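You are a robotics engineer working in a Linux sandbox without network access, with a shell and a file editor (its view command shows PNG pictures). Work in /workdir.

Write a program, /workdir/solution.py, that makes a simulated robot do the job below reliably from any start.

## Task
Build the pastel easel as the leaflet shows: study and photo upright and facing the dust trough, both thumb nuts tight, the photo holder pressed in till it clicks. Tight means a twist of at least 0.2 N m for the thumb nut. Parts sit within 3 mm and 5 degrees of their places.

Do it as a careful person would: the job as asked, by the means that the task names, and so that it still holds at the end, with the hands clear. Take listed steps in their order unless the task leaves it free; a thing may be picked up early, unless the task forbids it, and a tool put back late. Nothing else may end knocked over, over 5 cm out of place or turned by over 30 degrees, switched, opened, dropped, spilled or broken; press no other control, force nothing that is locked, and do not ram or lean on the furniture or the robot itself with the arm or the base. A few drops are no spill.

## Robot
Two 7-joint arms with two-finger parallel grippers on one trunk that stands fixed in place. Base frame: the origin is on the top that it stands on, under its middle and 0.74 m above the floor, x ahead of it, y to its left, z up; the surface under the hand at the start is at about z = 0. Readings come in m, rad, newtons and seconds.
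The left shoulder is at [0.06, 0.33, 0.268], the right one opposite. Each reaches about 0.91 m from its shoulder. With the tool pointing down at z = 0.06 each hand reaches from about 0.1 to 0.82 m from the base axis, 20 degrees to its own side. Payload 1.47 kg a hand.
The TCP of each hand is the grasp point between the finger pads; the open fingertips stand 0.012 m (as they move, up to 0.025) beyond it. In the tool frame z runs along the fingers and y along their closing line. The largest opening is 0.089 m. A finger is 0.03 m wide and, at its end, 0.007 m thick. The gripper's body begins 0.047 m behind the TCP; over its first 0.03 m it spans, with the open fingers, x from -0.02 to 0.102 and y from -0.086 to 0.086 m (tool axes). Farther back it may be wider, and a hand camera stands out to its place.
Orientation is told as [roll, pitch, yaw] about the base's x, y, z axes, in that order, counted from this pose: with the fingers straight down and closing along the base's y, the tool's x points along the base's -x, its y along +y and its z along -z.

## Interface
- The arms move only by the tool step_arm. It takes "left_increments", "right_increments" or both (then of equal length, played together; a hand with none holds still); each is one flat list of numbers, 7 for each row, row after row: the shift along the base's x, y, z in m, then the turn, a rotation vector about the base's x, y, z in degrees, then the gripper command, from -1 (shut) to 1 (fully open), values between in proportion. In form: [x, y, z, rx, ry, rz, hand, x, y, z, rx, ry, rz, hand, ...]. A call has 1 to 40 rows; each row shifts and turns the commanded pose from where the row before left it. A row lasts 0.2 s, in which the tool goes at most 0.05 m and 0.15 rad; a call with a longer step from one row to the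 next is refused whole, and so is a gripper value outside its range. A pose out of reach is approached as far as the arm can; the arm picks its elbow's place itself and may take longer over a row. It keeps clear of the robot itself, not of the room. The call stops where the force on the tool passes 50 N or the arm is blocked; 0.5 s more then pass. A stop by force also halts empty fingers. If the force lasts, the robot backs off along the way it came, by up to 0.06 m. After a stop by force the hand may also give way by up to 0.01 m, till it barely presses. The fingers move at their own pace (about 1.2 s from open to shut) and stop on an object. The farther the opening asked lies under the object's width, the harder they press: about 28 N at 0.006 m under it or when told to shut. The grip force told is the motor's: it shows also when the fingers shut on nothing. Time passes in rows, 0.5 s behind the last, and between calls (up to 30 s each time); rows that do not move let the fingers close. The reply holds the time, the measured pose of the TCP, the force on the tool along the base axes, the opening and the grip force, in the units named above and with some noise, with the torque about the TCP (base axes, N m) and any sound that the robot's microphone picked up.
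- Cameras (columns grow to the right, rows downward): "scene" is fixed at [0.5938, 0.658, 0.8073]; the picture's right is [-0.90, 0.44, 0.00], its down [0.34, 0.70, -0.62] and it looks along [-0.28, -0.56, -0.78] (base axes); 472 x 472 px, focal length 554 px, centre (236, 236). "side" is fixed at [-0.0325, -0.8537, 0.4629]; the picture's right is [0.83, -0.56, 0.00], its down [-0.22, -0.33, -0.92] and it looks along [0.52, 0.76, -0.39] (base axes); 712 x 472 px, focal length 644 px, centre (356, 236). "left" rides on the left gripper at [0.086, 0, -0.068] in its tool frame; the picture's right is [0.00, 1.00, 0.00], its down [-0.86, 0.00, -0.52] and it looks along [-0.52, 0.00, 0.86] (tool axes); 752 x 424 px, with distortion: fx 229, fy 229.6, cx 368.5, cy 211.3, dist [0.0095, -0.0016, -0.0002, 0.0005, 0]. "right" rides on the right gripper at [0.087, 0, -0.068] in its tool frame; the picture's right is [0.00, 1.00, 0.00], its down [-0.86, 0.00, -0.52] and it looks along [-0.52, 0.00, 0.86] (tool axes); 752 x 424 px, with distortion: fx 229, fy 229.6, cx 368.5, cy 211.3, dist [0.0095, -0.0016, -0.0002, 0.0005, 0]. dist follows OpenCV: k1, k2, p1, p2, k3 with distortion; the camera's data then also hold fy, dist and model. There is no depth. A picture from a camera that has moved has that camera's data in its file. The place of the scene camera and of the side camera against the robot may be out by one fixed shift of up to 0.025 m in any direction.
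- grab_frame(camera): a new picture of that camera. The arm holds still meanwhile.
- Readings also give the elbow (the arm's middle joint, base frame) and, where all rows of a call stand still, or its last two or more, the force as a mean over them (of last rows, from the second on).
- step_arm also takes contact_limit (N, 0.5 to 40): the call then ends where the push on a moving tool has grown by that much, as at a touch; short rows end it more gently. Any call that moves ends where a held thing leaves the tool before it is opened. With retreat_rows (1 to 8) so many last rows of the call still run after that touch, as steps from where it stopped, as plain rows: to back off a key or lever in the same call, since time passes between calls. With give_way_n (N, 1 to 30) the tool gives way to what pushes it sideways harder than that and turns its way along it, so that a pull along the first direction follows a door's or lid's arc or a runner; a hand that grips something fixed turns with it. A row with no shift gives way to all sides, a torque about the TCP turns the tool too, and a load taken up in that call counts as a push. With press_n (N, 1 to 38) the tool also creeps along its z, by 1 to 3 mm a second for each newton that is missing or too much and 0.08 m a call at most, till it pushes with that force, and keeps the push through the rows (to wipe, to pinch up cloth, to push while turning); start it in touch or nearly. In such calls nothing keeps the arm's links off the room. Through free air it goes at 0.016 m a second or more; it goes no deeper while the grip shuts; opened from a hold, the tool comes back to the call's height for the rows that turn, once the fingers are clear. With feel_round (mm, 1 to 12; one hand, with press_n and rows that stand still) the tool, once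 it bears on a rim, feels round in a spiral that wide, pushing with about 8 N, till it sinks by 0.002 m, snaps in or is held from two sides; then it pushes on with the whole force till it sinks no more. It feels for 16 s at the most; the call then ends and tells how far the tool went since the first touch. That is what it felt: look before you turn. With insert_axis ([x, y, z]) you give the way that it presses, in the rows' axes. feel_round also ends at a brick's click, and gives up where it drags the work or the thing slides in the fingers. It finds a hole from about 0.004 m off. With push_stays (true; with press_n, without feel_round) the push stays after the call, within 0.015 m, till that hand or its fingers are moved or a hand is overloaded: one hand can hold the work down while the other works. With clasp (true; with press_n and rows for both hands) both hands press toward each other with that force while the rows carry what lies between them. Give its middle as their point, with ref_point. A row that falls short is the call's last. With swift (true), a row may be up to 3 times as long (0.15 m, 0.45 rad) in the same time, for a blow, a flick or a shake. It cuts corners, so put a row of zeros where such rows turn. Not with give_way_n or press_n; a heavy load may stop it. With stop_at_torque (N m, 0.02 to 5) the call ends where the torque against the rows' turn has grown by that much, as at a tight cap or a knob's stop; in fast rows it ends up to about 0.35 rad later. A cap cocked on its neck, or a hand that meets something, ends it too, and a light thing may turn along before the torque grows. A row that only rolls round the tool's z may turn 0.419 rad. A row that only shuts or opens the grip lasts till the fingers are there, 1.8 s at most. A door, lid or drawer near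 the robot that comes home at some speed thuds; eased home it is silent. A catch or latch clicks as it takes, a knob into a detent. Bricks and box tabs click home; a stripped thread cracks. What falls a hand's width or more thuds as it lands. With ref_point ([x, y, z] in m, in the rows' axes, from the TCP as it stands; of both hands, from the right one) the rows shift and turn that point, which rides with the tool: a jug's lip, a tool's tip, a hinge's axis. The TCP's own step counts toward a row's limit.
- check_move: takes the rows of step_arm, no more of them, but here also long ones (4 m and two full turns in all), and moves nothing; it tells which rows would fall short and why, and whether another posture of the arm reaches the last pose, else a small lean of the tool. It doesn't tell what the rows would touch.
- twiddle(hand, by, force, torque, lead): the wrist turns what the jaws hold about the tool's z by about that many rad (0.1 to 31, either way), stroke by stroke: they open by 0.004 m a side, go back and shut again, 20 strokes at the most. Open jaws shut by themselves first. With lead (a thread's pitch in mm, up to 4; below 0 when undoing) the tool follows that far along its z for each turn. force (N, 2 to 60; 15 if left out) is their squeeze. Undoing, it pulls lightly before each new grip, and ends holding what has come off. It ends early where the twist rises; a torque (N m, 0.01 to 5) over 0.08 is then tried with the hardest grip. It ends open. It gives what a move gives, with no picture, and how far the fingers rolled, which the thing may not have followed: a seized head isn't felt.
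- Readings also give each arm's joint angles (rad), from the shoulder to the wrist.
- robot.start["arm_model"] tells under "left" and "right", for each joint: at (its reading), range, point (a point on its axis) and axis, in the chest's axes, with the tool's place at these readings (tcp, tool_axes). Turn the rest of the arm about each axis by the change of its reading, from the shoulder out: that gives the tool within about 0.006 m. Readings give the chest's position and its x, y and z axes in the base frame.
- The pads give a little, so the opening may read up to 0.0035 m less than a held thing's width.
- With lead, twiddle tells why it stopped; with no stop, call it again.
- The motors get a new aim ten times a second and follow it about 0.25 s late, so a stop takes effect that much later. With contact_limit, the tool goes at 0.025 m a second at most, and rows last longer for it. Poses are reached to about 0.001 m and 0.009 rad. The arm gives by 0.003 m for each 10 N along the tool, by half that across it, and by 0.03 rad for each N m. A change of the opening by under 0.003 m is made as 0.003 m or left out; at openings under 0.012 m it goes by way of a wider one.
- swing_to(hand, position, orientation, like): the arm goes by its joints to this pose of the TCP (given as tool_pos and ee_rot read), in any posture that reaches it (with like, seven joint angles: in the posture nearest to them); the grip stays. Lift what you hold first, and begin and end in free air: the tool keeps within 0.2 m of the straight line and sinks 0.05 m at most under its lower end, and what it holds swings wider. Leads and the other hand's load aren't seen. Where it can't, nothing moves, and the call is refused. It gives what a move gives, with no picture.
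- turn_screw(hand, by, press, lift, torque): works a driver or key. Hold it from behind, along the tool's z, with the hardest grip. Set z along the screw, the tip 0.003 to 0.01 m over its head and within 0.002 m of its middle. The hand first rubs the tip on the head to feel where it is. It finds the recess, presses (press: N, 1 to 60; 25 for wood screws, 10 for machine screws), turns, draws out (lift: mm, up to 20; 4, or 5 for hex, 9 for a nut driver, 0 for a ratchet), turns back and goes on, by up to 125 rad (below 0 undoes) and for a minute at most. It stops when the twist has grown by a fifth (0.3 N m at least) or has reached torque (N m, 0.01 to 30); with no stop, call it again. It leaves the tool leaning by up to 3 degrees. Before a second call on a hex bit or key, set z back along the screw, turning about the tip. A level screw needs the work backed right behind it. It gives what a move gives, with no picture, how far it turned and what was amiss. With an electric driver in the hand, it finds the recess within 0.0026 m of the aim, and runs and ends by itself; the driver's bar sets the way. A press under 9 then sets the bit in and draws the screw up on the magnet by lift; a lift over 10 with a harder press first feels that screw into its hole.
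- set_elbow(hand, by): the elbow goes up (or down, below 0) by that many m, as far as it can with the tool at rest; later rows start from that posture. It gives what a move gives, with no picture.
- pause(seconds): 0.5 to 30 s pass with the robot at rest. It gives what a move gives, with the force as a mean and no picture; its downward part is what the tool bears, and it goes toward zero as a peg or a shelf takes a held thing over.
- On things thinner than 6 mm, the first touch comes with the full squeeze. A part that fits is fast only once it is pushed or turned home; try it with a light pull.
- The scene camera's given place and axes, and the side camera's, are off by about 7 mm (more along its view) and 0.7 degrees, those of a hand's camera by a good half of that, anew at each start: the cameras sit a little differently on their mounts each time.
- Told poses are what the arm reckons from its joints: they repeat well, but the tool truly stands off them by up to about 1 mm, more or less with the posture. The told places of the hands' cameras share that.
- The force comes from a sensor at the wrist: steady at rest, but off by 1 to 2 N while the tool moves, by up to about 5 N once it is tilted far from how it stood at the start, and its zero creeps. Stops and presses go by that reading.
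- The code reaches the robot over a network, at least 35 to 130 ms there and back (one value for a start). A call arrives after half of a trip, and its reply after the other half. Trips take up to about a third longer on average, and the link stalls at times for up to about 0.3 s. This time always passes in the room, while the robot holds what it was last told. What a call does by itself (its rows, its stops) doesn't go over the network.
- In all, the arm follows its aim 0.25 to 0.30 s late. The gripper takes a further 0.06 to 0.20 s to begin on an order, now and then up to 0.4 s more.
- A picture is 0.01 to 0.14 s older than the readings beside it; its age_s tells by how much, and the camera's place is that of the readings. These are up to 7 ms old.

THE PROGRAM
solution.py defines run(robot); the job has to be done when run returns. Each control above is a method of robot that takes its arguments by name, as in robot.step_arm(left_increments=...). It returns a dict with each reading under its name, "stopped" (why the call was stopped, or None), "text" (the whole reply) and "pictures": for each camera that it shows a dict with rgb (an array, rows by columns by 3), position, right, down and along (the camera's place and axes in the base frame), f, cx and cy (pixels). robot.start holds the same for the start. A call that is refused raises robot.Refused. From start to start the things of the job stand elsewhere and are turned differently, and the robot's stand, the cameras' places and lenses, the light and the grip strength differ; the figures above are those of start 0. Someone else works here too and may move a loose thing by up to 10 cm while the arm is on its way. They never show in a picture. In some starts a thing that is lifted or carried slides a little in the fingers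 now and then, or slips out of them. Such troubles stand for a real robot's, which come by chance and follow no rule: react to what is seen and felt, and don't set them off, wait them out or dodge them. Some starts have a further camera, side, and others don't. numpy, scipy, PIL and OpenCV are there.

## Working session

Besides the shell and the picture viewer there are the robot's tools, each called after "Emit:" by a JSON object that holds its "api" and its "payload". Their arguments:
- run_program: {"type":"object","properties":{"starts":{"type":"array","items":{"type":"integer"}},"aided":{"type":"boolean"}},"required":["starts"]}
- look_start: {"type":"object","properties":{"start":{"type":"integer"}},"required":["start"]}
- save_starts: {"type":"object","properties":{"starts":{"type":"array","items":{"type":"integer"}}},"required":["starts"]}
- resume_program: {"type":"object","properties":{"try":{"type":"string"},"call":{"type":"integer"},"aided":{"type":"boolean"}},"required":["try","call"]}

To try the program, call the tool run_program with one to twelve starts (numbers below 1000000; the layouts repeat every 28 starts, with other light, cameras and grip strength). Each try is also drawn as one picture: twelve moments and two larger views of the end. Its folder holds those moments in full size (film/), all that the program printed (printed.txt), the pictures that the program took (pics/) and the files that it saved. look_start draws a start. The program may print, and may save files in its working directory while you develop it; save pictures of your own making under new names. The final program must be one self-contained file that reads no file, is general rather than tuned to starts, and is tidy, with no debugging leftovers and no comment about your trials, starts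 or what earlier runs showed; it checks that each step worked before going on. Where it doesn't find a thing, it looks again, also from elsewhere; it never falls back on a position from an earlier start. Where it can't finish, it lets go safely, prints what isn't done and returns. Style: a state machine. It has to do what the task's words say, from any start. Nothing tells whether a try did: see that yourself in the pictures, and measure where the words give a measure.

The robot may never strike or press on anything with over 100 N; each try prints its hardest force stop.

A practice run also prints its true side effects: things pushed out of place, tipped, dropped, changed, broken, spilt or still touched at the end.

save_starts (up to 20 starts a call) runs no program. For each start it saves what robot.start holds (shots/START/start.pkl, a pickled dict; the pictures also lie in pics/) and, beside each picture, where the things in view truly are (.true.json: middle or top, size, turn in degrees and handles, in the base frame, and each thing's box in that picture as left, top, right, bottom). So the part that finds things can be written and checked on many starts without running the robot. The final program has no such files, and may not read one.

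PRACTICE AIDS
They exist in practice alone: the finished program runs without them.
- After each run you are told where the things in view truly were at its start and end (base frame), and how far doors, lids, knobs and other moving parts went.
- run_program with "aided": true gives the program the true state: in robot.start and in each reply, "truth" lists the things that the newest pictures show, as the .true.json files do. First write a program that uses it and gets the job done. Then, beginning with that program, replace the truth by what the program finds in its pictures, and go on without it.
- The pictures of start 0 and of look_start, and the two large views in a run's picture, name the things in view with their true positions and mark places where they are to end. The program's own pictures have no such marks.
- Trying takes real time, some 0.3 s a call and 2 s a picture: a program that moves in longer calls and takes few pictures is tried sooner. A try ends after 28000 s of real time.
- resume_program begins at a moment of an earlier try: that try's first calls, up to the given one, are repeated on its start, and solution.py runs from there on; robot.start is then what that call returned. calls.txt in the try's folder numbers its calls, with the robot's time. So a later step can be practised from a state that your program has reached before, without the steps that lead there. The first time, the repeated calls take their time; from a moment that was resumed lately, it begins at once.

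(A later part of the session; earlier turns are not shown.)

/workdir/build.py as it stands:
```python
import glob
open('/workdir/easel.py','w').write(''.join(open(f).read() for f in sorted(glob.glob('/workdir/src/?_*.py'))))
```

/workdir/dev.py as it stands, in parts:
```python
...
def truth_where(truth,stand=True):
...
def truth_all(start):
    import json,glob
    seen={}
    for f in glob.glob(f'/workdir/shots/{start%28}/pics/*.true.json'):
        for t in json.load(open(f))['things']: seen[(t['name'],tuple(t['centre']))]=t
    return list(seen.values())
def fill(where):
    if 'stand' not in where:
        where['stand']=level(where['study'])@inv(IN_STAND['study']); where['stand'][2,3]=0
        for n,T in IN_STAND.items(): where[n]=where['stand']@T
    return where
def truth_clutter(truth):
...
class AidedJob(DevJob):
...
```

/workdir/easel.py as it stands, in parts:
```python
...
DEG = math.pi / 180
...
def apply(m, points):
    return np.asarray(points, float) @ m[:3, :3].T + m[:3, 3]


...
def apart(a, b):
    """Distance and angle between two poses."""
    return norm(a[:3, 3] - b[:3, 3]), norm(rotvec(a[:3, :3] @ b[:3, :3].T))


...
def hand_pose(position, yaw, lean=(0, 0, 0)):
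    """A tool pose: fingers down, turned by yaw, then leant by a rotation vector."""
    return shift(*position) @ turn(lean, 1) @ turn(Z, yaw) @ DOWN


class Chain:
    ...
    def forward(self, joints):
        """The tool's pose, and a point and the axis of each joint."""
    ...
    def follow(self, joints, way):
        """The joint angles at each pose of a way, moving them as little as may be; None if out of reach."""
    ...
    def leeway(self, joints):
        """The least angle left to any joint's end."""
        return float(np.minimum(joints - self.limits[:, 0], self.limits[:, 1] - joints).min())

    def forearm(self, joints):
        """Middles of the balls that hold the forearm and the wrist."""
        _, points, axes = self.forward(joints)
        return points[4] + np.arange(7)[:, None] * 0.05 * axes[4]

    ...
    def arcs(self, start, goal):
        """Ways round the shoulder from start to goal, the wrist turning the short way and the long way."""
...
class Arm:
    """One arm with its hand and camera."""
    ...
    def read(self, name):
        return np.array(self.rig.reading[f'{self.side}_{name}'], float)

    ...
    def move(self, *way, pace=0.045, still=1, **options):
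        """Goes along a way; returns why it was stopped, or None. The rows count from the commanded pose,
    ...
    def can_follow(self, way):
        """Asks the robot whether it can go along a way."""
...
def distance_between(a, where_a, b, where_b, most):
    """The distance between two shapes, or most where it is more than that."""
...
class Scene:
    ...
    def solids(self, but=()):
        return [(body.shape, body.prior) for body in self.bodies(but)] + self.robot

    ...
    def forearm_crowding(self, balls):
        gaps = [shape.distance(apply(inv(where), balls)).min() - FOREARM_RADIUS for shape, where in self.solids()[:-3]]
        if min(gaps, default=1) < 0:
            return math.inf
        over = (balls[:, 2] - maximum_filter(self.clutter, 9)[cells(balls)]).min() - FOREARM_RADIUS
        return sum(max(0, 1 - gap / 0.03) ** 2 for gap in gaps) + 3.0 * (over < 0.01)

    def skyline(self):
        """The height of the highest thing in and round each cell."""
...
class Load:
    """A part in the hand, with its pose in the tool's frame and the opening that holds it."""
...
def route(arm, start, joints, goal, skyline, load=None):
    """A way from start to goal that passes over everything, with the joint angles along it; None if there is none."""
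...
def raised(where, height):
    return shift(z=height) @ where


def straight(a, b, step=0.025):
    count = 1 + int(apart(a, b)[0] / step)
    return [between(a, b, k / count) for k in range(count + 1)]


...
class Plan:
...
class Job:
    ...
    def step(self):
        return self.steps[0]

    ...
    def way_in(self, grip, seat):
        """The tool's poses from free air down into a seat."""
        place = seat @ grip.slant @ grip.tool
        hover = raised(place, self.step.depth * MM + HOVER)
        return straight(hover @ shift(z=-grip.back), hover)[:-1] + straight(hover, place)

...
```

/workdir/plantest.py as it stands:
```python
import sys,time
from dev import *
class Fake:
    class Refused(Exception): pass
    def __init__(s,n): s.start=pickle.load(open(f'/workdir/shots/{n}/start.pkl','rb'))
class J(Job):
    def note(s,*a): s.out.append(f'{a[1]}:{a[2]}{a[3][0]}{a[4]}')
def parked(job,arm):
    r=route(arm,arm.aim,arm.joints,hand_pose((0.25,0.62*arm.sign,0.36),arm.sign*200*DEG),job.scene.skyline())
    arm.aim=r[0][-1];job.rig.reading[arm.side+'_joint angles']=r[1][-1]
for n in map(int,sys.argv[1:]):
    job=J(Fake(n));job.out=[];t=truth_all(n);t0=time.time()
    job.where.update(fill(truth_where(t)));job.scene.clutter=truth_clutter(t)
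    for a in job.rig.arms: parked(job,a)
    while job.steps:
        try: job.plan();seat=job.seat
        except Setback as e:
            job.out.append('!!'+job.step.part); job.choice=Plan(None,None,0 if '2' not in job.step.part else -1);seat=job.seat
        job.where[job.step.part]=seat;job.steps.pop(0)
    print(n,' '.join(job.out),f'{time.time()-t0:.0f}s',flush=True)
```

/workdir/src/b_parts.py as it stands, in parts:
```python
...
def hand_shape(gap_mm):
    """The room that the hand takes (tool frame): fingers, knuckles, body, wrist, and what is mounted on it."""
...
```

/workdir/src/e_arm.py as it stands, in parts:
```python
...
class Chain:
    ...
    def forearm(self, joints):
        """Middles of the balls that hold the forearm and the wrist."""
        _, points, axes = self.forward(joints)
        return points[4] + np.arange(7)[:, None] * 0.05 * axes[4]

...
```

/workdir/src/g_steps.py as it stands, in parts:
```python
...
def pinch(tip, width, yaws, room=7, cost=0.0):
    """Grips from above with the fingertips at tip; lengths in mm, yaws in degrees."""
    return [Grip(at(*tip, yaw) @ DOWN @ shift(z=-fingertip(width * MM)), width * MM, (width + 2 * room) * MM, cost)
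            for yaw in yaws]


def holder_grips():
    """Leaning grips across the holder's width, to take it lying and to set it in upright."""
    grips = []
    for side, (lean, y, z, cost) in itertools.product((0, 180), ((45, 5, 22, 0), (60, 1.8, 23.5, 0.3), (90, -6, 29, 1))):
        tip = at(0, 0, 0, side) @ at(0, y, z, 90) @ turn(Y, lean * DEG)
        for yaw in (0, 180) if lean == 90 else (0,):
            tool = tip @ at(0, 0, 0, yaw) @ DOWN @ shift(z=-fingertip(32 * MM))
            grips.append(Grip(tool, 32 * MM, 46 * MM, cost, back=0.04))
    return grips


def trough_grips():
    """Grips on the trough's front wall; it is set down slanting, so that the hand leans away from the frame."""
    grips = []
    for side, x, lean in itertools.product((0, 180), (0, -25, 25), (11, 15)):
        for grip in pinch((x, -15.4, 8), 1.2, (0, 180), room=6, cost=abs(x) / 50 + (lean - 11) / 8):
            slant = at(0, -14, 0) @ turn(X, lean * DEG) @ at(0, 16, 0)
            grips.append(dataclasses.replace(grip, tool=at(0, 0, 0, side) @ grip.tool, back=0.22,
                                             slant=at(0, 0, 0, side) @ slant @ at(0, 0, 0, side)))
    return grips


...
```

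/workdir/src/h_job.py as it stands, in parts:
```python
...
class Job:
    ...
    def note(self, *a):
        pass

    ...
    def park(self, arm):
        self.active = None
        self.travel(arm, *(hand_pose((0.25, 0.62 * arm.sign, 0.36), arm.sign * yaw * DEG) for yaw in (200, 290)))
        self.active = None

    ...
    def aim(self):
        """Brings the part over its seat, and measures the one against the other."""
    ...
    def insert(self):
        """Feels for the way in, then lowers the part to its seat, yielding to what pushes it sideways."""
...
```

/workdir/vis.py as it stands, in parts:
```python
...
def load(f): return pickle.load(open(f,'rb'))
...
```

```bash
cd /workdir && cat > why.py <<'E'
import sys
sys.argv,args=sys.argv[:1],sys.argv[1:]
from plantest import *
def gaps(scene,hand,poses,but):
    names=[n for n in scene.where if n not in but]+['trunk','colL','colR']
    g={n:min(distance_between(hand,p,*s,0.02) for p in poses) for n,s in zip(names,scene.solids(but))}
    g['table']=min(apply(p,hand.coarse)[:,2].min() for p in poses)
    return ' '.join(f'{n}:{v*1000:.0f}' for n,v in g.items() if v<0.008)
for a in args:
    n,part=a.split(':');n=int(n)
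    job=J(Fake(n));job.out=[];t=truth_all(n)
    job.where.update(fill(truth_where(t)));job.scene.clutter=truth_clutter(t)
    for a in job.rig.arms: parked(job,a)
    print('---',n,part,'base',fmt(job.where['base']),'part',fmt(job.where[part]))
    while job.step.part!=part:
        job.choice=Plan(None,None,0 if '2' not in job.step.part else -1);job.where[job.step.part]=job.seat;job.steps.pop(0)
    sc=job.scene;sky=sc.skyline()
    for i,grip in enumerate(job.step.grips[:8]):
        hand,pick=hand_shape(round(grip.opening/MM)),job.where[part]@grip.tool
        if pick[2,2]>-0.5: continue
        print(i,'pick',gaps(sc,hand,straight(raised(pick,0.2),pick),[part]))
        for k,seat in list(enumerate(job.step.seats(job.where)))[:4]:
            way=job.way_in(grip,seat);o=[]
            for arm in job.rig.arms:
                fetch=route(arm,arm.aim,arm.joints,pick,sky)
                carry=fetch and route(arm,pick,fetch[1][-1],way[0],sky,Load(part,inv(grip.tool)))
                enter=carry and arm.chain.follow(carry[1][-1],way)
                o.append('nofetch' if not fetch else 'nocarry' if not carry else 'noenter' if not enter else ' '.join(f'{arm.chain.leeway(j):.1f}/{sc.forearm_crowding(arm.chain.forearm(j)):.1f}' for j in (fetch[1][-1],carry[1][-1],enter[-1])))
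            print('   seat',k,gaps(sc,hand,way,[part]),o)
E
python3 why.py 0:trough 1:stick 0:holder 0:ledge 5:rail
```

```text
--- 0 trough base [267.  -1.   0.] [   0.    0. -135.] part [ 351. -343.   12.] [ 0.  0. 22.]
0 pick 
   seat 0 base:-0 study:8 ['nofetch', '0.3/0.0 1.1/0.0 0.7/inf']
   seat 1 base:-0 post 2:-13 study:-27 ledge:-5 rail:-31 photo:-29 nut 2:-14 holder:-32 ['nofetch', '0.3/0.0 0.4/0.0 0.4/inf']
1 pick 
   seat 0 base:-0 study:8 ['nofetch', '0.3/inf 0.5/0.0 0.4/inf']
   seat 1 base:-0 post 1:-13 study:-27 ledge:-5 rail:-31 photo:-29 nut 1:-12 holder:-32 ['nofetch', '0.3/inf 0.9/0.0 0.6/inf']
2 pick 
   seat 0 base:-1 ['nofetch', '0.3/0.0 1.2/0.0 0.7/inf']
   seat 1 base:-1 post 2:-12 study:-28 ledge:-6 rail:-28 photo:-25 nut 2:-10 holder:-31 ['nofetch', '0.3/0.0 0.3/0.0 0.4/inf']
3 pick 
   seat 0 base:-1 ['nofetch', '0.3/inf 0.5/0.0 0.5/inf']
   seat 1 base:-1 post 1:-12 study:-28 ledge:-6 rail:-28 photo:-25 nut 1:-12 holder:-31 ['nofetch', '0.3/inf 0.9/0.0 0.6/inf']
4 pick 
   seat 0 base:-0 study:8 ['nofetch', '0.3/0.0 1.2/0.0 0.8/inf']
   seat 1 base:-0 post 2:-13 study:-27 ledge:-5 rail:-31 photo:-29 nut 2:-14 holder:-27 ['nofetch', '0.3/0.0 0.4/0.0 0.4/inf']
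5 pick 
   seat 0 base:-0 study:8 ['nofetch', '0.2/inf 0.5/0.0 0.4/inf']
   seat 1 base:-0 post 1:7 post 2:6 study:-27 ledge:-5 rail:-31 photo:-29 nut 1:7 nut 2:1 holder:-27 ['nofetch', '0.2/inf 0.9/0.0 0.5/inf']
6 pick 
   seat 0 base:-1 ['nofetch', '0.3/0.0 1.2/0.0 0.8/inf']
   seat 1 base:-1 post 2:-12 study:-28 ledge:-6 rail:-28 photo:-25 nut 2:-10 holder:-27 ['nofetch', '0.3/0.0 0.4/0.0 0.4/inf']
7 pick 
   seat 0 base:-1 ['nofetch', '0.2/inf 0.5/0.0 0.5/inf']
   seat 1 base:-1 post 1:7 post 2:6 study:-28 ledge:-6 rail:-28 photo:-25 nut 1:7 nut 2:1 holder:-27 ['nofetch', '0.2/inf 0.9/0.0 0.5/inf']
--- 1 stick base [313.  -5.   0.] [  0.   0. -31.] part [ 393. -408.   18.] [ 0.  0. 26.]
0 pick 
   seat 0  ['nofetch', '0.4/inf 0.6/inf 0.5/inf']
   seat 1  ['nofetch', '0.4/inf 0.6/inf 0.5/inf']
1 pick 
   seat 0  ['nofetch', '0.4/inf 0.6/inf 0.5/inf']
   seat 1  ['nofetch', '0.4/inf 0.6/inf 0.5/inf']
--- 0 holder base [267.  -1.   0.] [   0.    0. -135.] part [357.4 454.1   8. ] [ 90.   0. -12.]
0 pick fork 1:-20 fork 2:-12 stand:-9 table:-4
   seat 0 rail:3 ['0.3/0.0 0.2/0.0 0.2/0.0', '0.9/inf 0.9/0.0 0.8/0.0']
   seat 1 rail:3 ['0.3/0.0 0.2/0.0 0.2/0.0', '0.9/inf 0.2/0.0 0.2/0.0']
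1 pick fork 1:-11 fork 2:-12 stand:2 table:3
   seat 0 rail:-0 ['nocarry', '0.5/inf 0.7/0.0 0.7/0.0']
   seat 1 rail:-0 ['0.3/0.0 0.0/0.0 0.1/0.0', '0.5/inf 0.6/0.0 0.6/0.0']
2 pick fork 1:2 fork 2:2 table:3
   seat 0 rail:2 ['nocarry', 'nofetch']
   seat 1 rail:3 ['nocarry', 'nofetch']
3 pick table:3
   seat 0 rail:2 ['nocarry', 'nofetch']
   seat 1 rail:2 ['nocarry', 'nofetch']
--- 0 ledge base [267.  -1.   0.] [   0.    0. -135.] part [ 308. -234.   12.] [ 0.  0. 22.]
0 pick 
   seat 0 base:8 post 1:7 post 2:6 ['1.3/0.0 1.0/0.0 0.8/0.0', '0.4/0.0 0.7/0.0 0.5/inf']
   seat 1 base:8 post 1:6 post 2:7 ['1.3/0.0 0.9/0.0 0.7/0.0', '0.4/0.0 0.4/0.0 0.2/inf']
1 pick 
   seat 0 base:8 post 1:6 post 2:7 ['1.3/0.0 0.9/0.0 0.7/0.0', 'noenter']
   seat 1 base:8 post 1:7 post 2:6 ['1.3/0.0 1.0/0.0 0.8/0.0', '0.1/inf 0.7/0.0 0.5/inf']
--- 5 rail base [ 225. -102.    0.] [ 0.  0. 68.] part [ 405. -407.   12.] [  0.   0. -26.]
0 pick 
   seat 0  ['nofetch', '0.1/inf 0.3/0.0 0.2/0.0']
   seat 1  ['nofetch', '0.1/inf 0.7/0.0 0.6/0.0']
1 pick 
   seat 0  ['nofetch', '0.6/inf 0.7/0.0 0.6/0.0']
   seat 1  ['nofetch', '0.6/inf 0.5/0.0 0.5/0.0']
```

```bash
cd /workdir && python3 - <<'E'
import sys
sys.argv=sys.argv[:1]
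from plantest import *
job=J(Fake(1));t=truth_all(1)
job.where.update(fill(truth_where(t)))
for a in job.rig.arms:
    print(a.side,a.joints,a.chain.limits.T)
    T,p,ax=a.chain.forward(a.joints);print(p,ax,a.chain.forearm(a.joints),a.read('elbow'))
    parked(job,a);print(a.joints);print(a.chain.forward(a.joints)[1])
d=pickle.load(open('runs/009_start3/data.pkl','rb'));print(type(d), d.keys() if isinstance(d,dict) else [type(x) for x in d][:3])
E
```

```text
left [ 1.054 -0.372 -0.386  2.161 -0.141  1.332 -2.416] [[-3.054 -2.025 -3.054 -0.052 -3.054 -1.658 -3.054]
 [ 3.054  2.059  3.054  3.159  3.054  3.107  3.054]]
[[0.06  0.33  0.268]
 [0.06  0.33  0.268]
 [0.007 0.423 0.541]
 [0.047 0.393 0.559]
 [0.317 0.168 0.551]
 [0.317 0.168 0.551]
 [0.373 0.118 0.454]] [[ 0.     0.    -1.   ]
 [ 0.869  0.495  0.   ]
 [ 0.18  -0.316 -0.932]
 [ 0.632  0.763 -0.137]
 [-0.727  0.644  0.239]
 [ 0.663  0.748 -0.   ]
 [ 0.002 -0.001  1.   ]] [[0.317 0.168 0.551]
 [0.28  0.2   0.563]
 [0.244 0.233 0.575]
 [0.208 0.265 0.587]
 [0.171 0.297 0.599]
 [0.135 0.329 0.611]
 [0.099 0.362 0.623]] [0.047 0.393 0.559]
[-0.126 -0.581 -0.614  2.073 -0.322  1.561 -0.307]
[[ 0.06   0.33   0.268]
 [ 0.06   0.33   0.268]
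 [-0.099  0.31   0.513]
 [-0.068  0.344  0.537]
 [ 0.189  0.573  0.607]
 [ 0.189  0.573  0.607]
 [ 0.25   0.619  0.51 ]]
right [ 1.393 -0.565 -0.857  2.232 -0.431  1.325 -2.416] [[-3.054 -2.025 -3.054 -0.052 -3.054 -1.658 -3.054]
 [ 3.054  2.059  3.054  3.159  3.054  3.107  3.054]]
[[ 0.06  -0.33   0.268]
 [ 0.06  -0.33   0.268]
 [ 0.033 -0.484  0.516]
 [ 0.077 -0.463  0.534]
 [ 0.359 -0.254  0.519]
 [ 0.359 -0.254  0.519]
 [ 0.415 -0.203  0.423]] [[ 0.     0.     1.   ]
 [-0.984  0.176  0.   ]
 [-0.094 -0.527  0.845]
 [-0.532  0.744  0.405]
 [ 0.722  0.648 -0.242]
 [-0.668  0.744 -0.001]
 [ 0.001  0.    -1.   ]] [[ 0.359 -0.254  0.519]
 [ 0.395 -0.221  0.507]
 [ 0.431 -0.189  0.495]
 [ 0.467 -0.156  0.483]
 [ 0.503 -0.124  0.471]
 [ 0.539 -0.092  0.459]
 [ 0.575 -0.059  0.447]] [ 0.077 -0.463  0.534]
[ 0.053 -0.66  -0.713  2.064 -0.413  1.605 -0.212]
[[ 0.06  -0.33   0.268]
 [ 0.06  -0.33   0.268]
 [-0.119 -0.34   0.5  ]
 [-0.086 -0.372  0.524]
 [ 0.185 -0.579  0.607]
 [ 0.185 -0.579  0.607]
 [ 0.25  -0.62   0.51 ]]
<class 'dict'> dict_keys(['pics', 'log', 'start'])
```

```bash
cd /workdir && python3 - <<'E'
p='src/e_arm.py';s=open(p).read()
s=s.replace("return points[4] + np.arange(7)[:, None] * 0.05 * axes[4]","return points[4] + np.arange(7)[:, None] * 0.05 * axes[4] * np.sign((points[3] - points[4]) @ axes[4])")
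open(p,'w').write(s)
p='src/g_steps.py';s=open(p).read()
s=s.replace("for yaw in (0, 180) if lean == 90 else (0,):","for yaw in (0, 180):")
s=s.replace("pinch((x, -15.4, 8), 1.2, (0, 180), room=6,","pinch((x, -15.4, 11), 1.2, (0, 180), room=5,")
open(p,'w').write(s)
E
python3 build.py
(python3 plantest.py $(seq 0 13) > tmp/p1.txt 2>&1 &) ; python3 plantest.py $(seq 14 27) > tmp/p2.txt 2>&1; sleep 20; cat tmp/p1.txt tmp/p2.txt | sed 's/post //g;s/nut /n/g;s/fork /f/g'
```

```text
0 1:0.14l0 2:0.18l0 ledge:2.86r0 study:0.16l0 rail:1.98r1 n1:2.78l0 n2:2.42l1 !!holder photo:0.16l0 trough:2.74r3 f1:2.28l0 f2:3.4l3 stick:1.12r1 7s
1 1:0.16l0 2:0.25l1 ledge:2.68r0 study:0.16l1 rail:1.78r1 n1:2.59l4 n2:2.35l2 holder:3.93l5 photo:0.14l1 trough:2.56r1 f1:1.75l0 f2:1.77l0 stick:0.65r1 7s
2 1:1.29l0 2:3.89l1 ledge:1.87r1 study:0.96l1 rail:0.69r1 n1:8.86r7 n2:7.06r3 holder:1.93l5 photo:2.16l1 trough:1.49r12 f1:3.82l0 !!f2 !!stick 9s
3 1:0.14l0 2:1.94l1 ledge:1.84r0 study:0.17l1 rail:1.04r1 n1:2.02l4 n2:2.31l2 holder:3.87l5 photo:0.16l1 trough:3.19r12 f1:0.67l1 f2:2.18l3 stick:2.33r0 6s
4 1:0.15l0 2:0.2l0 ledge:3.12r1 study:0.14l0 rail:0.75r1 n1:3.02l4 n2:3.78l3 holder:6.05l5 photo:1.37l1 trough:1.79r14 f1:0.98l3 f2:4.41l0 stick:1.75r0 7s
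5 1:0.15l0 2:1.22l2 ledge:2.3r1 study:0.22l1 rail:0.7r1 n1:2.87l0 n2:2.46l1 holder:4.36r1 photo:0.22l1 trough:1.75r2 f1:2.59l1 f2:2.25l0 stick:1.07r1 6s
6 1:1.81l0 2:2.5l1 ledge:1.82r0 study:0.83l1 rail:0.43r1 n1:6.72r0 n2:3.74l0 holder:2.63l5 photo:1.79l1 trough:1.52r13 f1:8.54r1 f2:7.06r1 stick:0.39r0 8s
7 1:0.12l0 2:0.18l0 ledge:2.07r0 study:0.15l0 rail:0.72r1 n1:2.47l4 n2:2.12l2 holder:6.5l1 photo:0.14l0 trough:1.59r0 f1:1.86l0 f2:2.87l0 stick:0.61r0 7s
8 1:0.55l0 2:1.09l0 ledge:1.56r1 study:0.48l1 rail:0.46r1 n1:4.79l3 n2:7.13r0 holder:2.88l1 photo:1.82l1 trough:1.68r1 f1:2.85l1 f2:3.92l2 stick:0.34r1 8s
9 1:0.21l1 2:0.18l0 ledge:3.14r0 study:0.18l0 rail:1.21r1 n1:2.67l0 n2:2.18l1 holder:4.49l5 photo:0.18l0 trough:1.66r3 f1:2.66l0 f2:2.06l1 stick:0.39r0 7s
10 1:0.58l0 2:2.12l0 ledge:1.5r0 study:0.16l1 rail:1.18r1 n1:3.92l4 n2:3.76l2 holder:1.97l5 photo:1.31l1 trough:2.61r0 f1:2.55l0 !!f2 !!stick 7s
11 1:0.16l0 2:0.17l1 ledge:2.06r1 study:0.18l1 rail:0.93r1 n1:1.38l4 n2:1.05l0 holder:7.84r5 photo:0.18l1 trough:4.01r13 f1:2.05l0 f2:1.11l0 stick:3.54r0 5s
12 1:0.16l0 2:0.16l0 ledge:2.97r1 study:0.16l0 rail:2.61r1 n1:2.23l4 n2:1.8l0 holder:4.83l5 photo:0.16l0 trough:3.88r13 f1:1.95l0 f2:1.6l0 stick:2.86r0 7s
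13 1:0.18l0 2:0.75l1 ledge:1.81r1 study:0.13l0 rail:0.52r1 n1:4.56l3 n2:4.04l2 holder:4.94l1 photo:1.56l0 trough:2.02r9 f1:3.45l0 f2:3.57l0 stick:0.8r1 7s
14 1:0.12l0 2:0.19l0 ledge:2.38r0 study:0.14l0 rail:1.87r1 n1:2.78l0 n2:2.74l1 !!holder photo:0.14l0 trough:3.39r0 f1:1.94l1 f2:3.33l1 stick:2.29r0 7s
15 1:0.13l0 2:0.2l0 ledge:1.45r0 study:0.16l0 rail:1.68r0 n1:2.48l4 n2:2.33l2 !!holder photo:0.14l0 trough:1.51r12 f1:1.7l1 f2:2.17l0 stick:0.41r0 7s
16 1:0.72l1 2:2.45l1 ledge:1.49r1 study:0.78l1 rail:0.78r1 n1:8.59r0 n2:7.56r3 !!holder photo:1.84l1 trough:1.43r1 f1:3.0l0 f2:2.84l0 stick:0.36r1 9s
17 1:0.64l1 2:2.28l1 ledge:1.83r0 study:0.49l1 rail:0.46r1 n1:8.08r0 n2:7.05r5 holder:4.81l5 photo:1.68l1 trough:2.87r9 f1:2.74l0 f2:3.67l3 stick:0.34r1 9s
18 1:2.96l0 2:1.32l2 ledge:1.49r1 study:0.19l0 rail:0.82r1 n1:3.41l4 n2:4.02l2 holder:2.11l1 photo:0.85l0 trough:2.66r13 f1:2.16l1 f2:5.73l0 stick:2.1r0 7s
19 1:0.17l0 2:0.19l0 ledge:2.04r0 study:0.16l0 rail:0.82r1 n1:3.36l4 n2:3.48l1 holder:2.58r1 photo:0.81l0 trough:2.55r15 f1:1.99l1 f2:4.76l1 stick:1.52r0 6s
20 1:0.18l0 2:0.2l0 ledge:2.61r1 study:0.19l0 rail:2.48r1 n1:2.14l0 n2:1.62l0 holder:2.2r1 photo:0.18l0 trough:3.53r10 f1:2.41l1 f2:1.78l0 stick:2.25r0 7s
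21 1:0.12l0 2:0.18l0 ledge:3.01r1 study:0.14l0 rail:0.73r1 n1:2.38l0 n2:2.0l2 !!holder photo:0.14l0 trough:1.44r12 f1:1.76l0 f2:3.6l2 stick:0.35r1 6s
22 1:0.15l1 2:0.66l0 ledge:2.31r0 study:0.14l0 rail:0.74r1 n1:3.25l4 n2:2.74l1 holder:1.98l5 photo:0.61l1 trough:1.6r2 f1:2.71l3 f2:7.02l0 stick:1.63r1 7s
23 1:0.17l0 2:0.36l0 ledge:3.14r0 study:0.2l0 rail:2.48r1 n1:3.31l4 n2:3.11l2 holder:13.44l5 photo:0.66l1 trough:3.84r15 f1:2.24l0 f2:2.93l3 stick:2.32r0 7s
24 1:0.45l1 2:0.9l0 ledge:1.56r1 study:0.14l0 rail:4.28l0 n1:3.9l4 n2:3.7l2 !!holder photo:1.29l1 trough:1.9r13 f1:2.87l0 f2:7.03l0 stick:0.78r0 7s
25 1:1.54l1 2:2.43l1 ledge:1.83r0 study:0.59l1 rail:1.12r1 n1:7.35r0 n2:3.61l0 !!holder photo:1.58l1 trough:1.52r13 !!f1 f2:7.63r1 stick:2.08r0 8s
26 1:0.16l0 2:3.2l1 ledge:1.95r1 study:0.16l0 rail:0.68r1 n1:1.82l0 n2:2.42l7 !!holder photo:0.14l0 trough:4.88l12 f1:0.71l0 f2:7.28l3 stick:2.49r1 6s
27 1:1.62l0 2:1.41l1 ledge:2.3r0 study:0.58l1 rail:2.26r1 n1:3.95l0 n2:3.27l0 holder:4.38r5 photo:1.48l0 trough:4.45r8 f1:7.96r1 f2:3.79l0 stick:4.03r0 7s
```

```bash
cd /workdir && python3 why.py "2:fork 2" 2:stick "10:fork 2" 10:stick "25:fork 1" 0:holder 16:holder 24:holder 14:holder 15:holder 21:holder 25:holder 26:holder | cut -c1-190
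```

```text
--- 2 fork 2 base [301. 108.   0.] [  0.   0. -17.] part [223.5 379.3  10. ] [  0.   0. -91.]
0 pick colL:4
   seat 0 fork 1:6 ['nofetch', 'nofetch']
   seat 1 post 1:-5 fork 1:6 rail:-12 nut 1:-0 ['nofetch', 'nofetch']
   seat 2  ['nofetch', 'nofetch']
   seat 3 post 2:-5 rail:-12 nut 2:-2 ['nofetch', 'nofetch']
1 pick 
   seat 0 post 1:-5 fork 1:6 rail:-12 nut 1:-0 ['nofetch', 'nofetch']
   seat 1 fork 1:6 ['nofetch', 'nofetch']
   seat 2 post 2:-5 rail:-12 nut 2:-2 ['nofetch', 'nofetch']
   seat 3  ['nofetch', 'nofetch']
2 pick 
   seat 0 post 1:7 fork 1:6 ['nofetch', 'nofetch']
   seat 1 post 1:7 fork 1:6 ['nofetch', 'nofetch']
   seat 2 post 2:7 ['nofetch', 'nofetch']
   seat 3 post 2:7 ['nofetch', 'nofetch']
3 pick 
   seat 0 post 1:7 fork 1:6 ['nofetch', 'nofetch']
   seat 1 post 1:7 fork 1:6 ['nofetch', 'nofetch']
   seat 2 post 2:7 ['nofetch', 'nofetch']
   seat 3 post 2:7 ['nofetch', 'nofetch']
--- 2 stick base [301. 108.   0.] [  0.   0. -17.] part [ 391. -252.   18.] [0. 0. 5.]
0 pick 
   seat 0  ['1.1/0.0 0.2/0.0 0.2/0.0', '0.1/0.0 0.9/0.0 0.9/0.0']
   seat 1  ['1.1/0.0 0.6/0.0 0.5/0.0', '0.1/0.0 0.9/0.0 0.9/0.0']
1 pick 
   seat 0  ['1.1/0.0 0.6/0.0 0.5/0.0', '0.4/0.0 0.9/0.0 0.9/0.0']
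   seat 1  ['1.1/0.0 0.6/0.0 0.6/0.0', '0.4/0.0 0.9/0.0 0.9/0.0']
--- 10 fork 2 base [244.  12.   0.] [  0.   0. -38.] part [274.2 358.9  10. ] [   0.    0. -103.]
0 pick 
   seat 0 fork 1:6 ['nocarry', 'nocarry']
   seat 1 post 1:-5 fork 1:6 rail:-12 nut 1:-0 ['nocarry', 'nocarry']
   seat 2  ['0.2/0.0 1.1/0.0 1.1/0.0', 'nocarry']
   seat 3 post 2:-5 rail:-12 nut 2:-2 ['0.2/0.0 1.1/0.0 1.1/0.0', 'nocarry']
1 pick 
   seat 0 post 1:-5 fork 1:6 rail:-12 nut 1:-0 ['nocarry', 'nofetch']
   seat 1 fork 1:6 ['nocarry', 'nofetch']
   seat 2 post 2:-5 rail:-12 nut 2:-2 ['0.1/0.0 1.0/0.0 1.0/0.0', 'nofetch']
   seat 3  ['0.1/0.0 1.1/0.0 1.1/0.0', 'nofetch']
2 pick 
   seat 0 post 1:7 fork 1:6 ['nocarry', 'nofetch']
   seat 1 post 1:7 fork 1:6 ['nocarry', 'nofetch']
   seat 2 post 2:7 ['0.1/0.0 0.2/0.0 0.2/0.0', 'nofetch']
   seat 3 post 2:7 ['0.1/0.0 1.1/0.0 1.1/0.0', 'nofetch']
3 pick 
   seat 0 post 1:7 fork 1:6 ['nocarry', 'nofetch']
   seat 1 post 1:7 fork 1:6 ['nocarry', 'nofetch']
   seat 2 post 2:7 ['0.1/0.0 1.1/0.0 1.1/0.0', 'nofetch']
   seat 3 post 2:7 ['noenter', 'nofetch']
--- 10 stick base [244.  12.   0.] [  0.   0. -38.] part [ 373. -408.   18.] [0. 0. 9.]
0 pick 
   seat 0  ['nofetch', '0.4/0.0 0.5/0.0 0.5/0.0']
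   seat 1  ['nofetch', '0.4/0.0 0.5/0.0 0.5/0.0']
1 pick 
   seat 0  ['nofetch', '0.4/0.0 0.5/0.0 0.5/0.0']
   seat 1  ['nofetch', '0.4/0.0 0.5/0.0 0.5/0.0']
--- 25 fork 1 base [269.  68.   0.] [0. 0. 9.] part [215.7 390.2  10. ] [  0.   0. -73.]
0 pick fork 2:6 colL:-3
   seat 0  ['nofetch', 'nofetch']
   seat 1 post 1:-5 rail:-12 nut 1:-0 ['nofetch', 'nofetch']
   seat 2  ['nofetch', 'nofetch']
   seat 3 post 2:-5 rail:-12 nut 2:-2 ['nofetch', 'nofetch']
1 pick fork 2:6
   seat 0 post 1:-5 rail:-12 nut 1:-0 ['nofetch', 'nofetch']
   seat 1  ['nofetch', 'nofetch']
   seat 2 post 2:-5 rail:-12 nut 2:-2 ['nofetch', 'nofetch']
   seat 3  ['nofetch', 'nofetch']
2 pick 
   seat 0 post 1:7 ['nofetch', 'nofetch']
   seat 1 post 1:7 ['nofetch', 'nofetch']
   seat 2 post 2:7 ['nofetch', 'nofetch']
   seat 3 post 2:7 ['nofetch', 'nofetch']
3 pick 
   seat 0 post 1:7 ['nofetch', 'nofetch']
   seat 1 post 1:7 ['nofetch', 'nofetch']
   seat 2 post 2:7 ['nofetch', 'nofetch']
   seat 3 post 2:7 ['nofetch', 'nofetch']
--- 0 holder base [267.  -1.   0.] [   0.    0. -135.] part [357.4 454.1   8. ] [ 90.   0. -12.]
0 pick fork 1:-20 fork 2:-12 stand:-9 table:-4
   seat 0 rail:3 ['0.3/0.0 0.2/0.0 0.2/0.0', '0.9/0.0 0.9/0.0 0.8/0.0']
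   seat 1 rail:3 ['0.3/0.0 0.2/0.0 0.2/0.0', '0.9/0.0 0.2/0.0 0.2/0.0']
1 pick fork 1:-20 fork 2:-13 stand:-2 table:3
   seat 0 rail:3 ['0.3/0.0 0.7/0.0 1.0/0.0', '0.9/0.0 0.9/0.0 0.8/0.0']
   seat 1 rail:3 ['0.3/0.0 0.2/0.0 0.3/0.0', '0.9/0.0 0.3/0.0 0.3/0.0']
2 pick fork 1:-11 fork 2:-12 stand:2 table:3
   seat 0 rail:-0 ['nocarry', '0.5/0.0 0.7/0.0 0.7/0.0']
   seat 1 rail:-0 ['0.3/0.0 0.0/0.0 0.1/0.0', '0.5/0.0 0.6/0.0 0.6/0.0']
3 pick fork 1:-5 fork 2:4 stand:3 table:3
   seat 0 rail:-0 ['nocarry', '0.9/0.0 1.0/0.0 0.9/0.0']
   seat 1 rail:-0 ['0.3/0.0 0.1/0.0 0.1/0.0', '0.9/0.0 0.7/0.0 0.8/0.0']
4 pick fork 1:2 fork 2:2 table:3
   seat 0 rail:2 ['nocarry', 'nofetch']
   seat 1 rail:3 ['nocarry', 'nofetch']
5 pick table:3
   seat 0 rail:2 ['nocarry', 'nofetch']
   seat 1 rail:2 ['nocarry', 'nofetch']
--- 16 holder base [269.  85.   0.] [ 0.  0. 19.] part [203.4 457.7   8. ] [ 90.   0. -84.]
0 pick colL:1 table:-4
   seat 0 rail:3 ['nofetch', 'nofetch']
   seat 1 rail:3 ['nofetch', 'nofetch']
1 pick colL:1 table:3
   seat 0 rail:3 ['nofetch', 'nofetch']
   seat 1 rail:3 ['nofetch', 'nofetch']
2 pick colL:4 table:3
   seat 0 rail:-0 ['nofetch', 'nofetch']
   seat 1 rail:-0 ['nofetch', 'nofetch']
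3 pick colL:4 table:3
   seat 0 rail:-0 ['nofetch', 'nofetch']
   seat 1 rail:-0 ['nofetch', 'nofetch']
4 pick table:3
   seat 0 rail:3 ['nofetch', 'nofetch']
   seat 1 rail:3 ['nofetch', 'nofetch']
5 pick fork 1:2 table:3
   seat 0 rail:2 ['nofetch', 'nofetch']
   seat 1 rail:2 ['nofetch', 'nofetch']
--- 24 holder base [255.  95.   0.] [   0.    0. -166.] part [199.5 435.5   8. ] [ 90.   0. -35.]
0 pick colL:-50 table:-4
   seat 0 rail:3 ['nofetch', 'nofetch']
   seat 1 rail:3 ['nofetch', 'nofetch']
1 pick colL:-50 table:3
   seat 0 rail:3 ['nofetch', '1.0/0.0 0.5/0.0 0.5/0.0']
   seat 1 rail:3 ['nofetch', '1.0/0.0 1.0/0.0 1.2/0.0']
2 pick colL:-46 table:3
   seat 0 rail:-0 ['nofetch', '0.4/0.0 0.4/0.0 0.5/0.0']
   seat 1 rail:-0 ['nofetch', 'nocarry']
3 pick colL:-46 table:3
   seat 0 rail:-0 ['nofetch', '1.1/0.0 0.5/0.0 0.5/0.0']
   seat 1 rail:-0 ['nofetch', 'nocarry']
4 pick colL:-3 table:3
   seat 0 rail:2 ['nofetch', 'nofetch']
   seat 1 rail:2 ['nofetch', 'nofetch']
5 pick fork 2:6 table:3
   seat 0 rail:2 ['nofetch', 'nofetch']
   seat 1 rail:2 ['nofetch', 'nofetch']
--- 14 holder base [352.   7.   0.] [  0.   0. -86.] part [514.5 127.2   8. ] [  90.    0. -131.]
0 pick rail:4 photo:-3 stand:-14 table:-4
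   seat 0 rail:3 ['0.6/0.0 0.7/0.0 0.6/0.0', '1.0/0.0 0.7/0.0 0.6/0.0']
   seat 1 rail:3 ['0.6/0.0 0.6/0.0 0.6/0.0', '1.0/0.0 0.7/0.0 0.6/0.0']
1 pick rail:4 photo:-6 table:3
   seat 0 rail:3 ['0.4/0.0 1.0/0.0 1.2/0.0', '0.8/0.1 0.9/0.0 1.2/0.0']
   seat 1 rail:3 ['0.4/0.0 0.7/0.0 0.6/0.0', '0.8/0.1 0.6/0.0 0.6/0.0']
2 pick photo:-3 stand:2 table:3
   seat 0 rail:-0 ['0.8/0.5 0.8/0.0 0.9/0.0', 'nocarry']
   seat 1 rail:-0 ['0.8/0.5 0.5/0.0 0.5/0.0', '1.2/0.9 0.6/0.0 0.6/0.0']
3 pick table:3
   seat 0 rail:-0 ['0.8/0.8 0.8/0.0 1.0/0.0', 'nocarry']
   seat 1 rail:-0 ['0.8/0.8 0.6/0.0 0.6/0.0', '1.0/0.8 0.6/0.0 0.6/0.0']
4 pick table:3
   seat 0 rail:3 ['nocarry', 'nocarry']
   seat 1 rail:3 ['nocarry', 'nocarry']
5 pick table:3
   seat 0 rail:2 ['nocarry', 'nocarry']
   seat 1 rail:2 ['nocarry', 'nocarry']
--- 15 holder base [352.  -9.   0.] [  0.   0. -88.] part [224.8 358.    8. ] [ 90.   0. 142.]
0 pick fork 1:-6 fork 2:3 stand:3 table:-4
   seat 0 rail:3 ['0.6/0.0 0.6/0.0 0.5/0.0', 'nofetch']
   seat 1 rail:3 ['0.6/0.0 0.7/0.0 0.6/0.0', 'nofetch']
1 pick fork 1:-6 fork 2:3 table:3
   seat 0 rail:3 ['nocarry', 'nofetch']
   seat 1 rail:3 ['0.6/0.0 0.7/0.0 0.7/0.0', 'nofetch']
2 pick fork 1:5 fork 2:4 table:3
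   seat 0 rail:-0 ['nocarry', 'nofetch']
   seat 1 rail:-0 ['0.4/0.0 0.6/0.0 0.5/0.0', 'nofetch']
3 pick fork 1:5 fork 2:4 table:3
   seat 0 rail:-0 ['nocarry', 'nofetch']
   seat 1 rail:-0 ['0.4/0.0 0.6/0.0 0.6/0.0', 'nofetch']
4 pick table:3
   seat 0 rail:3 ['nofetch', 'nofetch']
   seat 1 rail:3 ['nofetch', 'nofetch']
5 pick table:3
   seat 0 rail:2 ['nocarry', 'nofetch']
   seat 1 rail:2 ['nocarry', 'nofetch']
--- 21 holder base [354.  46.   0.] [  0.   0. -75.] part [360.3 488.9   8. ] [ 90.   0. -15.]
0 pick fork 1:-19 fork 2:-12 stand:-9 table:-4
   seat 0 rail:3 ['0.2/0.0 0.9/0.0 0.8/0.0', 'nocarry']
   seat 1 rail:3 ['0.2/0.0 0.7/0.0 0.6/0.0', '0.5/0.0 0.7/0.0 0.7/0.0']
1 pick fork 1:-20 fork 2:-12 stand:-9 table:3
   seat 0 rail:3 ['0.2/0.0 0.8/0.0 0.9/0.0', 'nocarry']
   seat 1 rail:3 ['0.2/0.0 0.7/0.0 0.6/0.0', '0.8/0.0 0.7/0.0 0.7/0.0']
2 pick fork 1:-19 fork 2:-7 stand:-10 table:3
   seat 0 rail:-0 ['0.2/0.0 0.9/0.0 0.8/0.0', 'nocarry']
   seat 1 rail:-0 ['0.2/0.0 0.5/0.0 0.5/0.0', 'nocarry']
3 pick fork 1:-17 fork 2:-7 stand:-10 table:3
   seat 0 rail:-0 ['0.2/0.0 0.6/0.0 0.6/0.0', 'nocarry']
   seat 1 rail:-0 ['0.2/0.0 0.6/0.0 0.5/0.0', 'nocarry']
4 pick fork 2:2 stand:-11 table:3
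   seat 0 rail:3 ['0.4/0.0 0.8/3.0 0.9/3.0', 'nofetch']
   seat 1 rail:3 ['nocarry', 'nofetch']
5 pick stand:-11 table:3
   seat 0 rail:2 ['0.4/0.0 0.7/3.0 0.8/3.0', 'nofetch']
   seat 1 rail:2 ['nocarry', 'nofetch']
--- 25 holder base [269.  68.   0.] [0. 0. 9.] part [376.3 504.3   8. ] [ 90.   0. -82.]
0 pick stand:-2 table:-4
   seat 0 rail:3 ['0.1/0.0 0.2/0.0 0.0/0.0', 'nofetch']
   seat 1 rail:3 ['nocarry', 'nofetch']
1 pick stand:-2 table:3
   seat 0 rail:3 ['nofetch', 'nofetch']
   seat 1 rail:3 ['nofetch', 'nofetch']
2 pick stand:-1 table:3
   seat 0 rail:-0 ['noenter', 'nofetch']
   seat 1 rail:-0 ['0.2/0.0 0.1/0.0 0.1/0.0', 'nofetch']
3 pick stand:-1 table:3
   seat 0 rail:-0 ['noenter', 'nofetch']
   seat 1 rail:-0 ['0.1/0.0 0.7/0.0 0.9/0.0', 'nofetch']
4 pick stand:-1 table:3
   seat 0 rail:3 ['nocarry', 'nofetch']
   seat 1 rail:3 ['nocarry', 'nofetch']
5 pick stand:-1 table:3
   seat 0 rail:2 ['nocarry', 'nofetch']
   seat 1 rail:2 ['0.4/0.0 0.5/0.0 0.6/0.0', 'nofetch']
--- 26 holder base [327. 215.   0.] [  0.   0. 163.] part [292.2 527.5   8. ] [90.  0. -4.]
0 pick stand:-12 table:-4
   seat 0 rail:3 ['0.2/0.0 0.7/0.0 0.7/0.0', '0.7/inf 0.7/0.0 0.8/0.0']
   seat 1 rail:3 ['0.2/0.0 0.7/0.0 0.5/0.0', 'nocarry']
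1 pick stand:-12 table:3
   seat 0 rail:3 ['0.1/0.0 1.0/0.0 0.8/0.0', '0.7/inf 0.5/0.0 0.8/0.0']
   seat 1 rail:3 ['0.1/0.0 0.7/0.0 0.6/0.0', 'nocarry']
2 pick stand:-12 table:3
   seat 0 rail:-0 ['0.2/0.0 0.6/0.0 0.5/0.0', 'nofetch']
   seat 1 rail:-0 ['0.2/0.0 0.7/0.0 0.6/0.0', 'nofetch']
3 pick stand:-12 table:3
   seat 0 rail:-0 ['0.1/0.0 1.1/0.0 0.9/0.0', 'nofetch']
   seat 1 rail:-0 ['0.1/0.0 0.7/0.0 0.6/0.0', 'nofetch']
4 pick stand:-11 table:3
   seat 0 rail:2 ['0.3/0.0 0.4/0.0 0.4/0.0', 'nofetch']
   seat 1 rail:2 ['0.3/0.0 0.3/0.0 0.3/0.0', 'nofetch']
5 pick fork 1:3 stand:-11 table:3
   seat 0 rail:2 ['0.3/0.0 0.9/0.0 0.9/0.0', 'nofetch']
   seat 1 rail:2 ['0.3/0.0 0.7/0.0 0.7/0.0', 'nofetch']
```

```bash
cd /workdir
cat > solution.py <<'E'
import sys,traceback
sys.path.insert(0,'/workdir')
from dev import *
def run(robot):
    job=AidedJob(robot); rig=job.rig
    truth=truth_all(int(os.getcwd().split('start')[-1]))
    job.where.update(fill(truth_where(truth)));job.scene.clutter=truth_clutter(truth)
    data=[]
    def brief(t): return [x for x in t.split('\n') if not x.startswith(('left_','right_','chest','time_s'))]
    def go(arm,way,tag):
        q0=arm.joints;a0=arm.aim
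        pred=arm.chain.follow(q0,way)
        st=arm.move(*way,still=2)
        data.append((arm.side,a0,q0,way,arm.pose,arm.joints,st))
        job.note(tag,'q',arm.joints,'pred',pred and pred[-1].round(2),'miss',np.round(apart(arm.pose,way[-1]),4),brief(rig.reading['text']))
        pickle.dump((data,robot.start['arm_model'],rig.left.chain,rig.right.chain),open('data.pkl','wb'))
    def arc(arm,goal):
        ws=list(arm.chain.arcs(arm.aim,goal))
        ok=[w for w in ws if arm.can_follow(w)]
        return (ok or ws)[0]
    job.park(rig.right)
    arm=rig.left
    def P(r,z,yaw,b=0.35,lean=(0,0,0)): return hand_pose((0.06+r*math.cos(b),0.33+r*math.sin(b),z),yaw*DEG,lean)
    if os.getcwd().endswith('14'):
        for yaw in (110,200,290):
            for r in (0.2,0.17,0.15):
                go(arm,arc(arm,P(0.3,0.32,yaw)),f'home {yaw}')
                go(arm,arc(arm,P(r,0.32,yaw)),f'  r {r} z .32')
                for z in (0.2,0.12,0.07,0.04):
                    goal=P(r,z,yaw)
                    d=goal[:3,3]-arm.aim[:3,3]
                    job.note('     check',brief(robot.check_move(left_increments=[*map(float,d),0,0,0,1])['text']))
                    go(arm,[goal],f'  r {r} z {z}')
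                go(arm,[raised(arm.aim,0.3-arm.aim[2,3])],'  up')
    else:
        rng=np.random.default_rng(0)
        for k in range(40):
            lean=rng.normal(0,0.35,3)*[1,1,0]*(k%3==2)
            goal=hand_pose((rng.uniform(0.2,0.5),rng.uniform(-0.1,0.5),rng.uniform(0.3,0.42)),rng.uniform(-3.14,3.14),lean)
            r=route(arm,arm.aim,arm.joints,goal,job.scene.skyline())
            if r and arm.can_follow(r[0]): go(arm,r[0],f'r{k}')
            else: job.note('no',k,bool(r))
E
```

```text
(no output)
```

Emit:
{"api": "run_program", "payload": {"starts": [14,15], "aided": true}}

```text
start 14: the program ran to its end; ended at 133 s after 137 calls; force stops 0; side effects: none; picture: runs/014_start14/film.png
truly, at the start (base frame, m): easel base middle [0.352, 0.007, 0.015], turned -86.0 degrees; grooved post middle [0.404, 0.413, 0.104], turned -95.0 degrees; hand rest fork middle [0.339, 0.419, 0.046], turned -95.0 degrees; grooved post middle [0.399, 0.353, 0.104], turned 85.0 degrees; hand rest fork middle [0.335, 0.369, 0.046], turned -95.0 degrees; mounted sunset study middle [0.467, 0.332, 0.066], turned -95.0 degrees; ledge rail middle [0.343, -0.243, 0.026], turned -19.0 degrees; top rail middle [0.324, -0.297, 0.019], turned -19.0 degrees; small photo card middle [0.413, 0.279, 0.044], turned -95.0 degrees; dust trough middle [0.304, -0.354, 0.023], turned -19.0 degrees; red hand rest stick middle [0.285, -0.408, 0.018], turned -19.0 degrees; thumb nut middle [0.325, 0.315, 0.033], turned -95.0 degrees; thumb nut middle [0.32, 0.265, 0.033], turned -95.0 degrees; photo holder middle [0.502, 0.138, 0.008], turned -131.0 degrees; grey parts stand middle [0.392, 0.339, 0.017], turned -95.0 degrees; easel leaflet middle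 [0.652, 0.015, 0.133], turned -90.0 degrees
truly, at the end (base frame, m): easel base middle [0.352, 0.007, 0.015], turned -86.0 degrees; grooved post middle [0.404, 0.413, 0.104], turned -95.0 degrees; hand rest fork middle [0.339, 0.419, 0.046], turned -95.0 degrees; grooved post middle [0.399, 0.353, 0.104], turned 85.0 degrees; hand rest fork middle [0.335, 0.369, 0.046], turned -95.0 degrees; mounted sunset study middle [0.467, 0.332, 0.066], turned -95.0 degrees; ledge rail middle [0.343, -0.243, 0.026], turned -19.0 degrees; top rail middle [0.324, -0.297, 0.019], turned -19.0 degrees; small photo card middle [0.413, 0.279, 0.044], turned -95.0 degrees; dust trough middle [0.304, -0.354, 0.023], turned -19.0 degrees; red hand rest stick middle [0.285, -0.408, 0.018], turned -19.0 degrees; thumb nut middle [0.325, 0.315, 0.033], turned -95.0 degrees; thumb nut middle [0.32, 0.265, 0.033], turned -95.0 degrees; photo holder middle [0.502, 0.138, 0.008], turned -131.0 degrees; small yellow bottle middle [0.3, -0.52, 0.056], turned -75.0 degrees; grey parts stand middle [0.392, 0.339, 0.017], turned -95.0 degrees

start 15: the program ran to its end; ended at 217 s after 85 calls; force stops 0; side effects: none; picture: runs/014_start15/film.png
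truly, at the start (base frame, m): easel base middle [0.352, -0.009, 0.015], turned -88.0 degrees; grooved post middle [0.413, 0.413, 0.104], turned -93.0 degrees; hand rest fork middle [0.348, 0.416, 0.046], turned -93.0 degrees; grooved post middle [0.409, 0.353, 0.104], turned 87.0 degrees; hand rest fork middle [0.345, 0.366, 0.046], turned -93.0 degrees; mounted sunset study middle [0.479, 0.334, 0.066], turned -93.0 degrees; ledge rail middle [0.495, -0.214, 0.014], turned -77.0 degrees; top rail middle [0.228, -0.083, 0.007], turned -94.0 degrees; small photo card middle [0.426, 0.279, 0.044], turned -93.0 degrees; dust trough middle [0.465, -0.439, 0.011], turned 15.0 degrees; red hand rest stick middle [0.385, -0.379, 0.018], turned 0.0 degrees; thumb nut middle [0.337, 0.312, 0.033], turned -93.0 degrees; thumb nut middle [0.334, 0.262, 0.033], turned -93.0 degrees; photo holder middle [0.235, 0.371, 0.008], turned 142.0 degrees; grey batten rest middle [0.385, -0.29, 0.009], turned -90.0 degrees; grey parts stand middle [0.404, 0.338, 0.017], turned -93.0 degrees
truly, at the end (base frame, m): easel base middle [0.352, -0.009, 0.015], turned -88.0 degrees; grooved post middle [0.413, 0.413, 0.104], turned -93.0 degrees; hand rest fork middle [0.348, 0.416, 0.046], turned -93.0 degrees; grooved post middle [0.409, 0.353, 0.104], turned 87.0 degrees; hand rest fork middle [0.345, 0.366, 0.046], turned -93.0 degrees; mounted sunset study middle [0.479, 0.334, 0.066], turned -93.0 degrees; ledge rail middle [0.495, -0.214, 0.014], turned -77.0 degrees; top rail middle [0.228, -0.083, 0.007], turned -94.0 degrees; small photo card middle [0.426, 0.279, 0.044], turned -93.0 degrees; dust trough middle [0.465, -0.439, 0.011], turned 15.0 degrees; red hand rest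 stick middle [0.385, -0.379, 0.018], turned 0.0 degrees; thumb nut middle [0.337, 0.312, 0.033], turned -93.0 degrees; thumb nut middle [0.334, 0.262, 0.033], turned -93.0 degrees; photo holder middle [0.235, 0.371, 0.008], turned 142.0 degrees; small yellow bottle middle [0.3, -0.52, 0.056], turned -75.0 degrees; small teal bottle middle [0.38, -0.52, 0.056], turned -105.0 degrees
```

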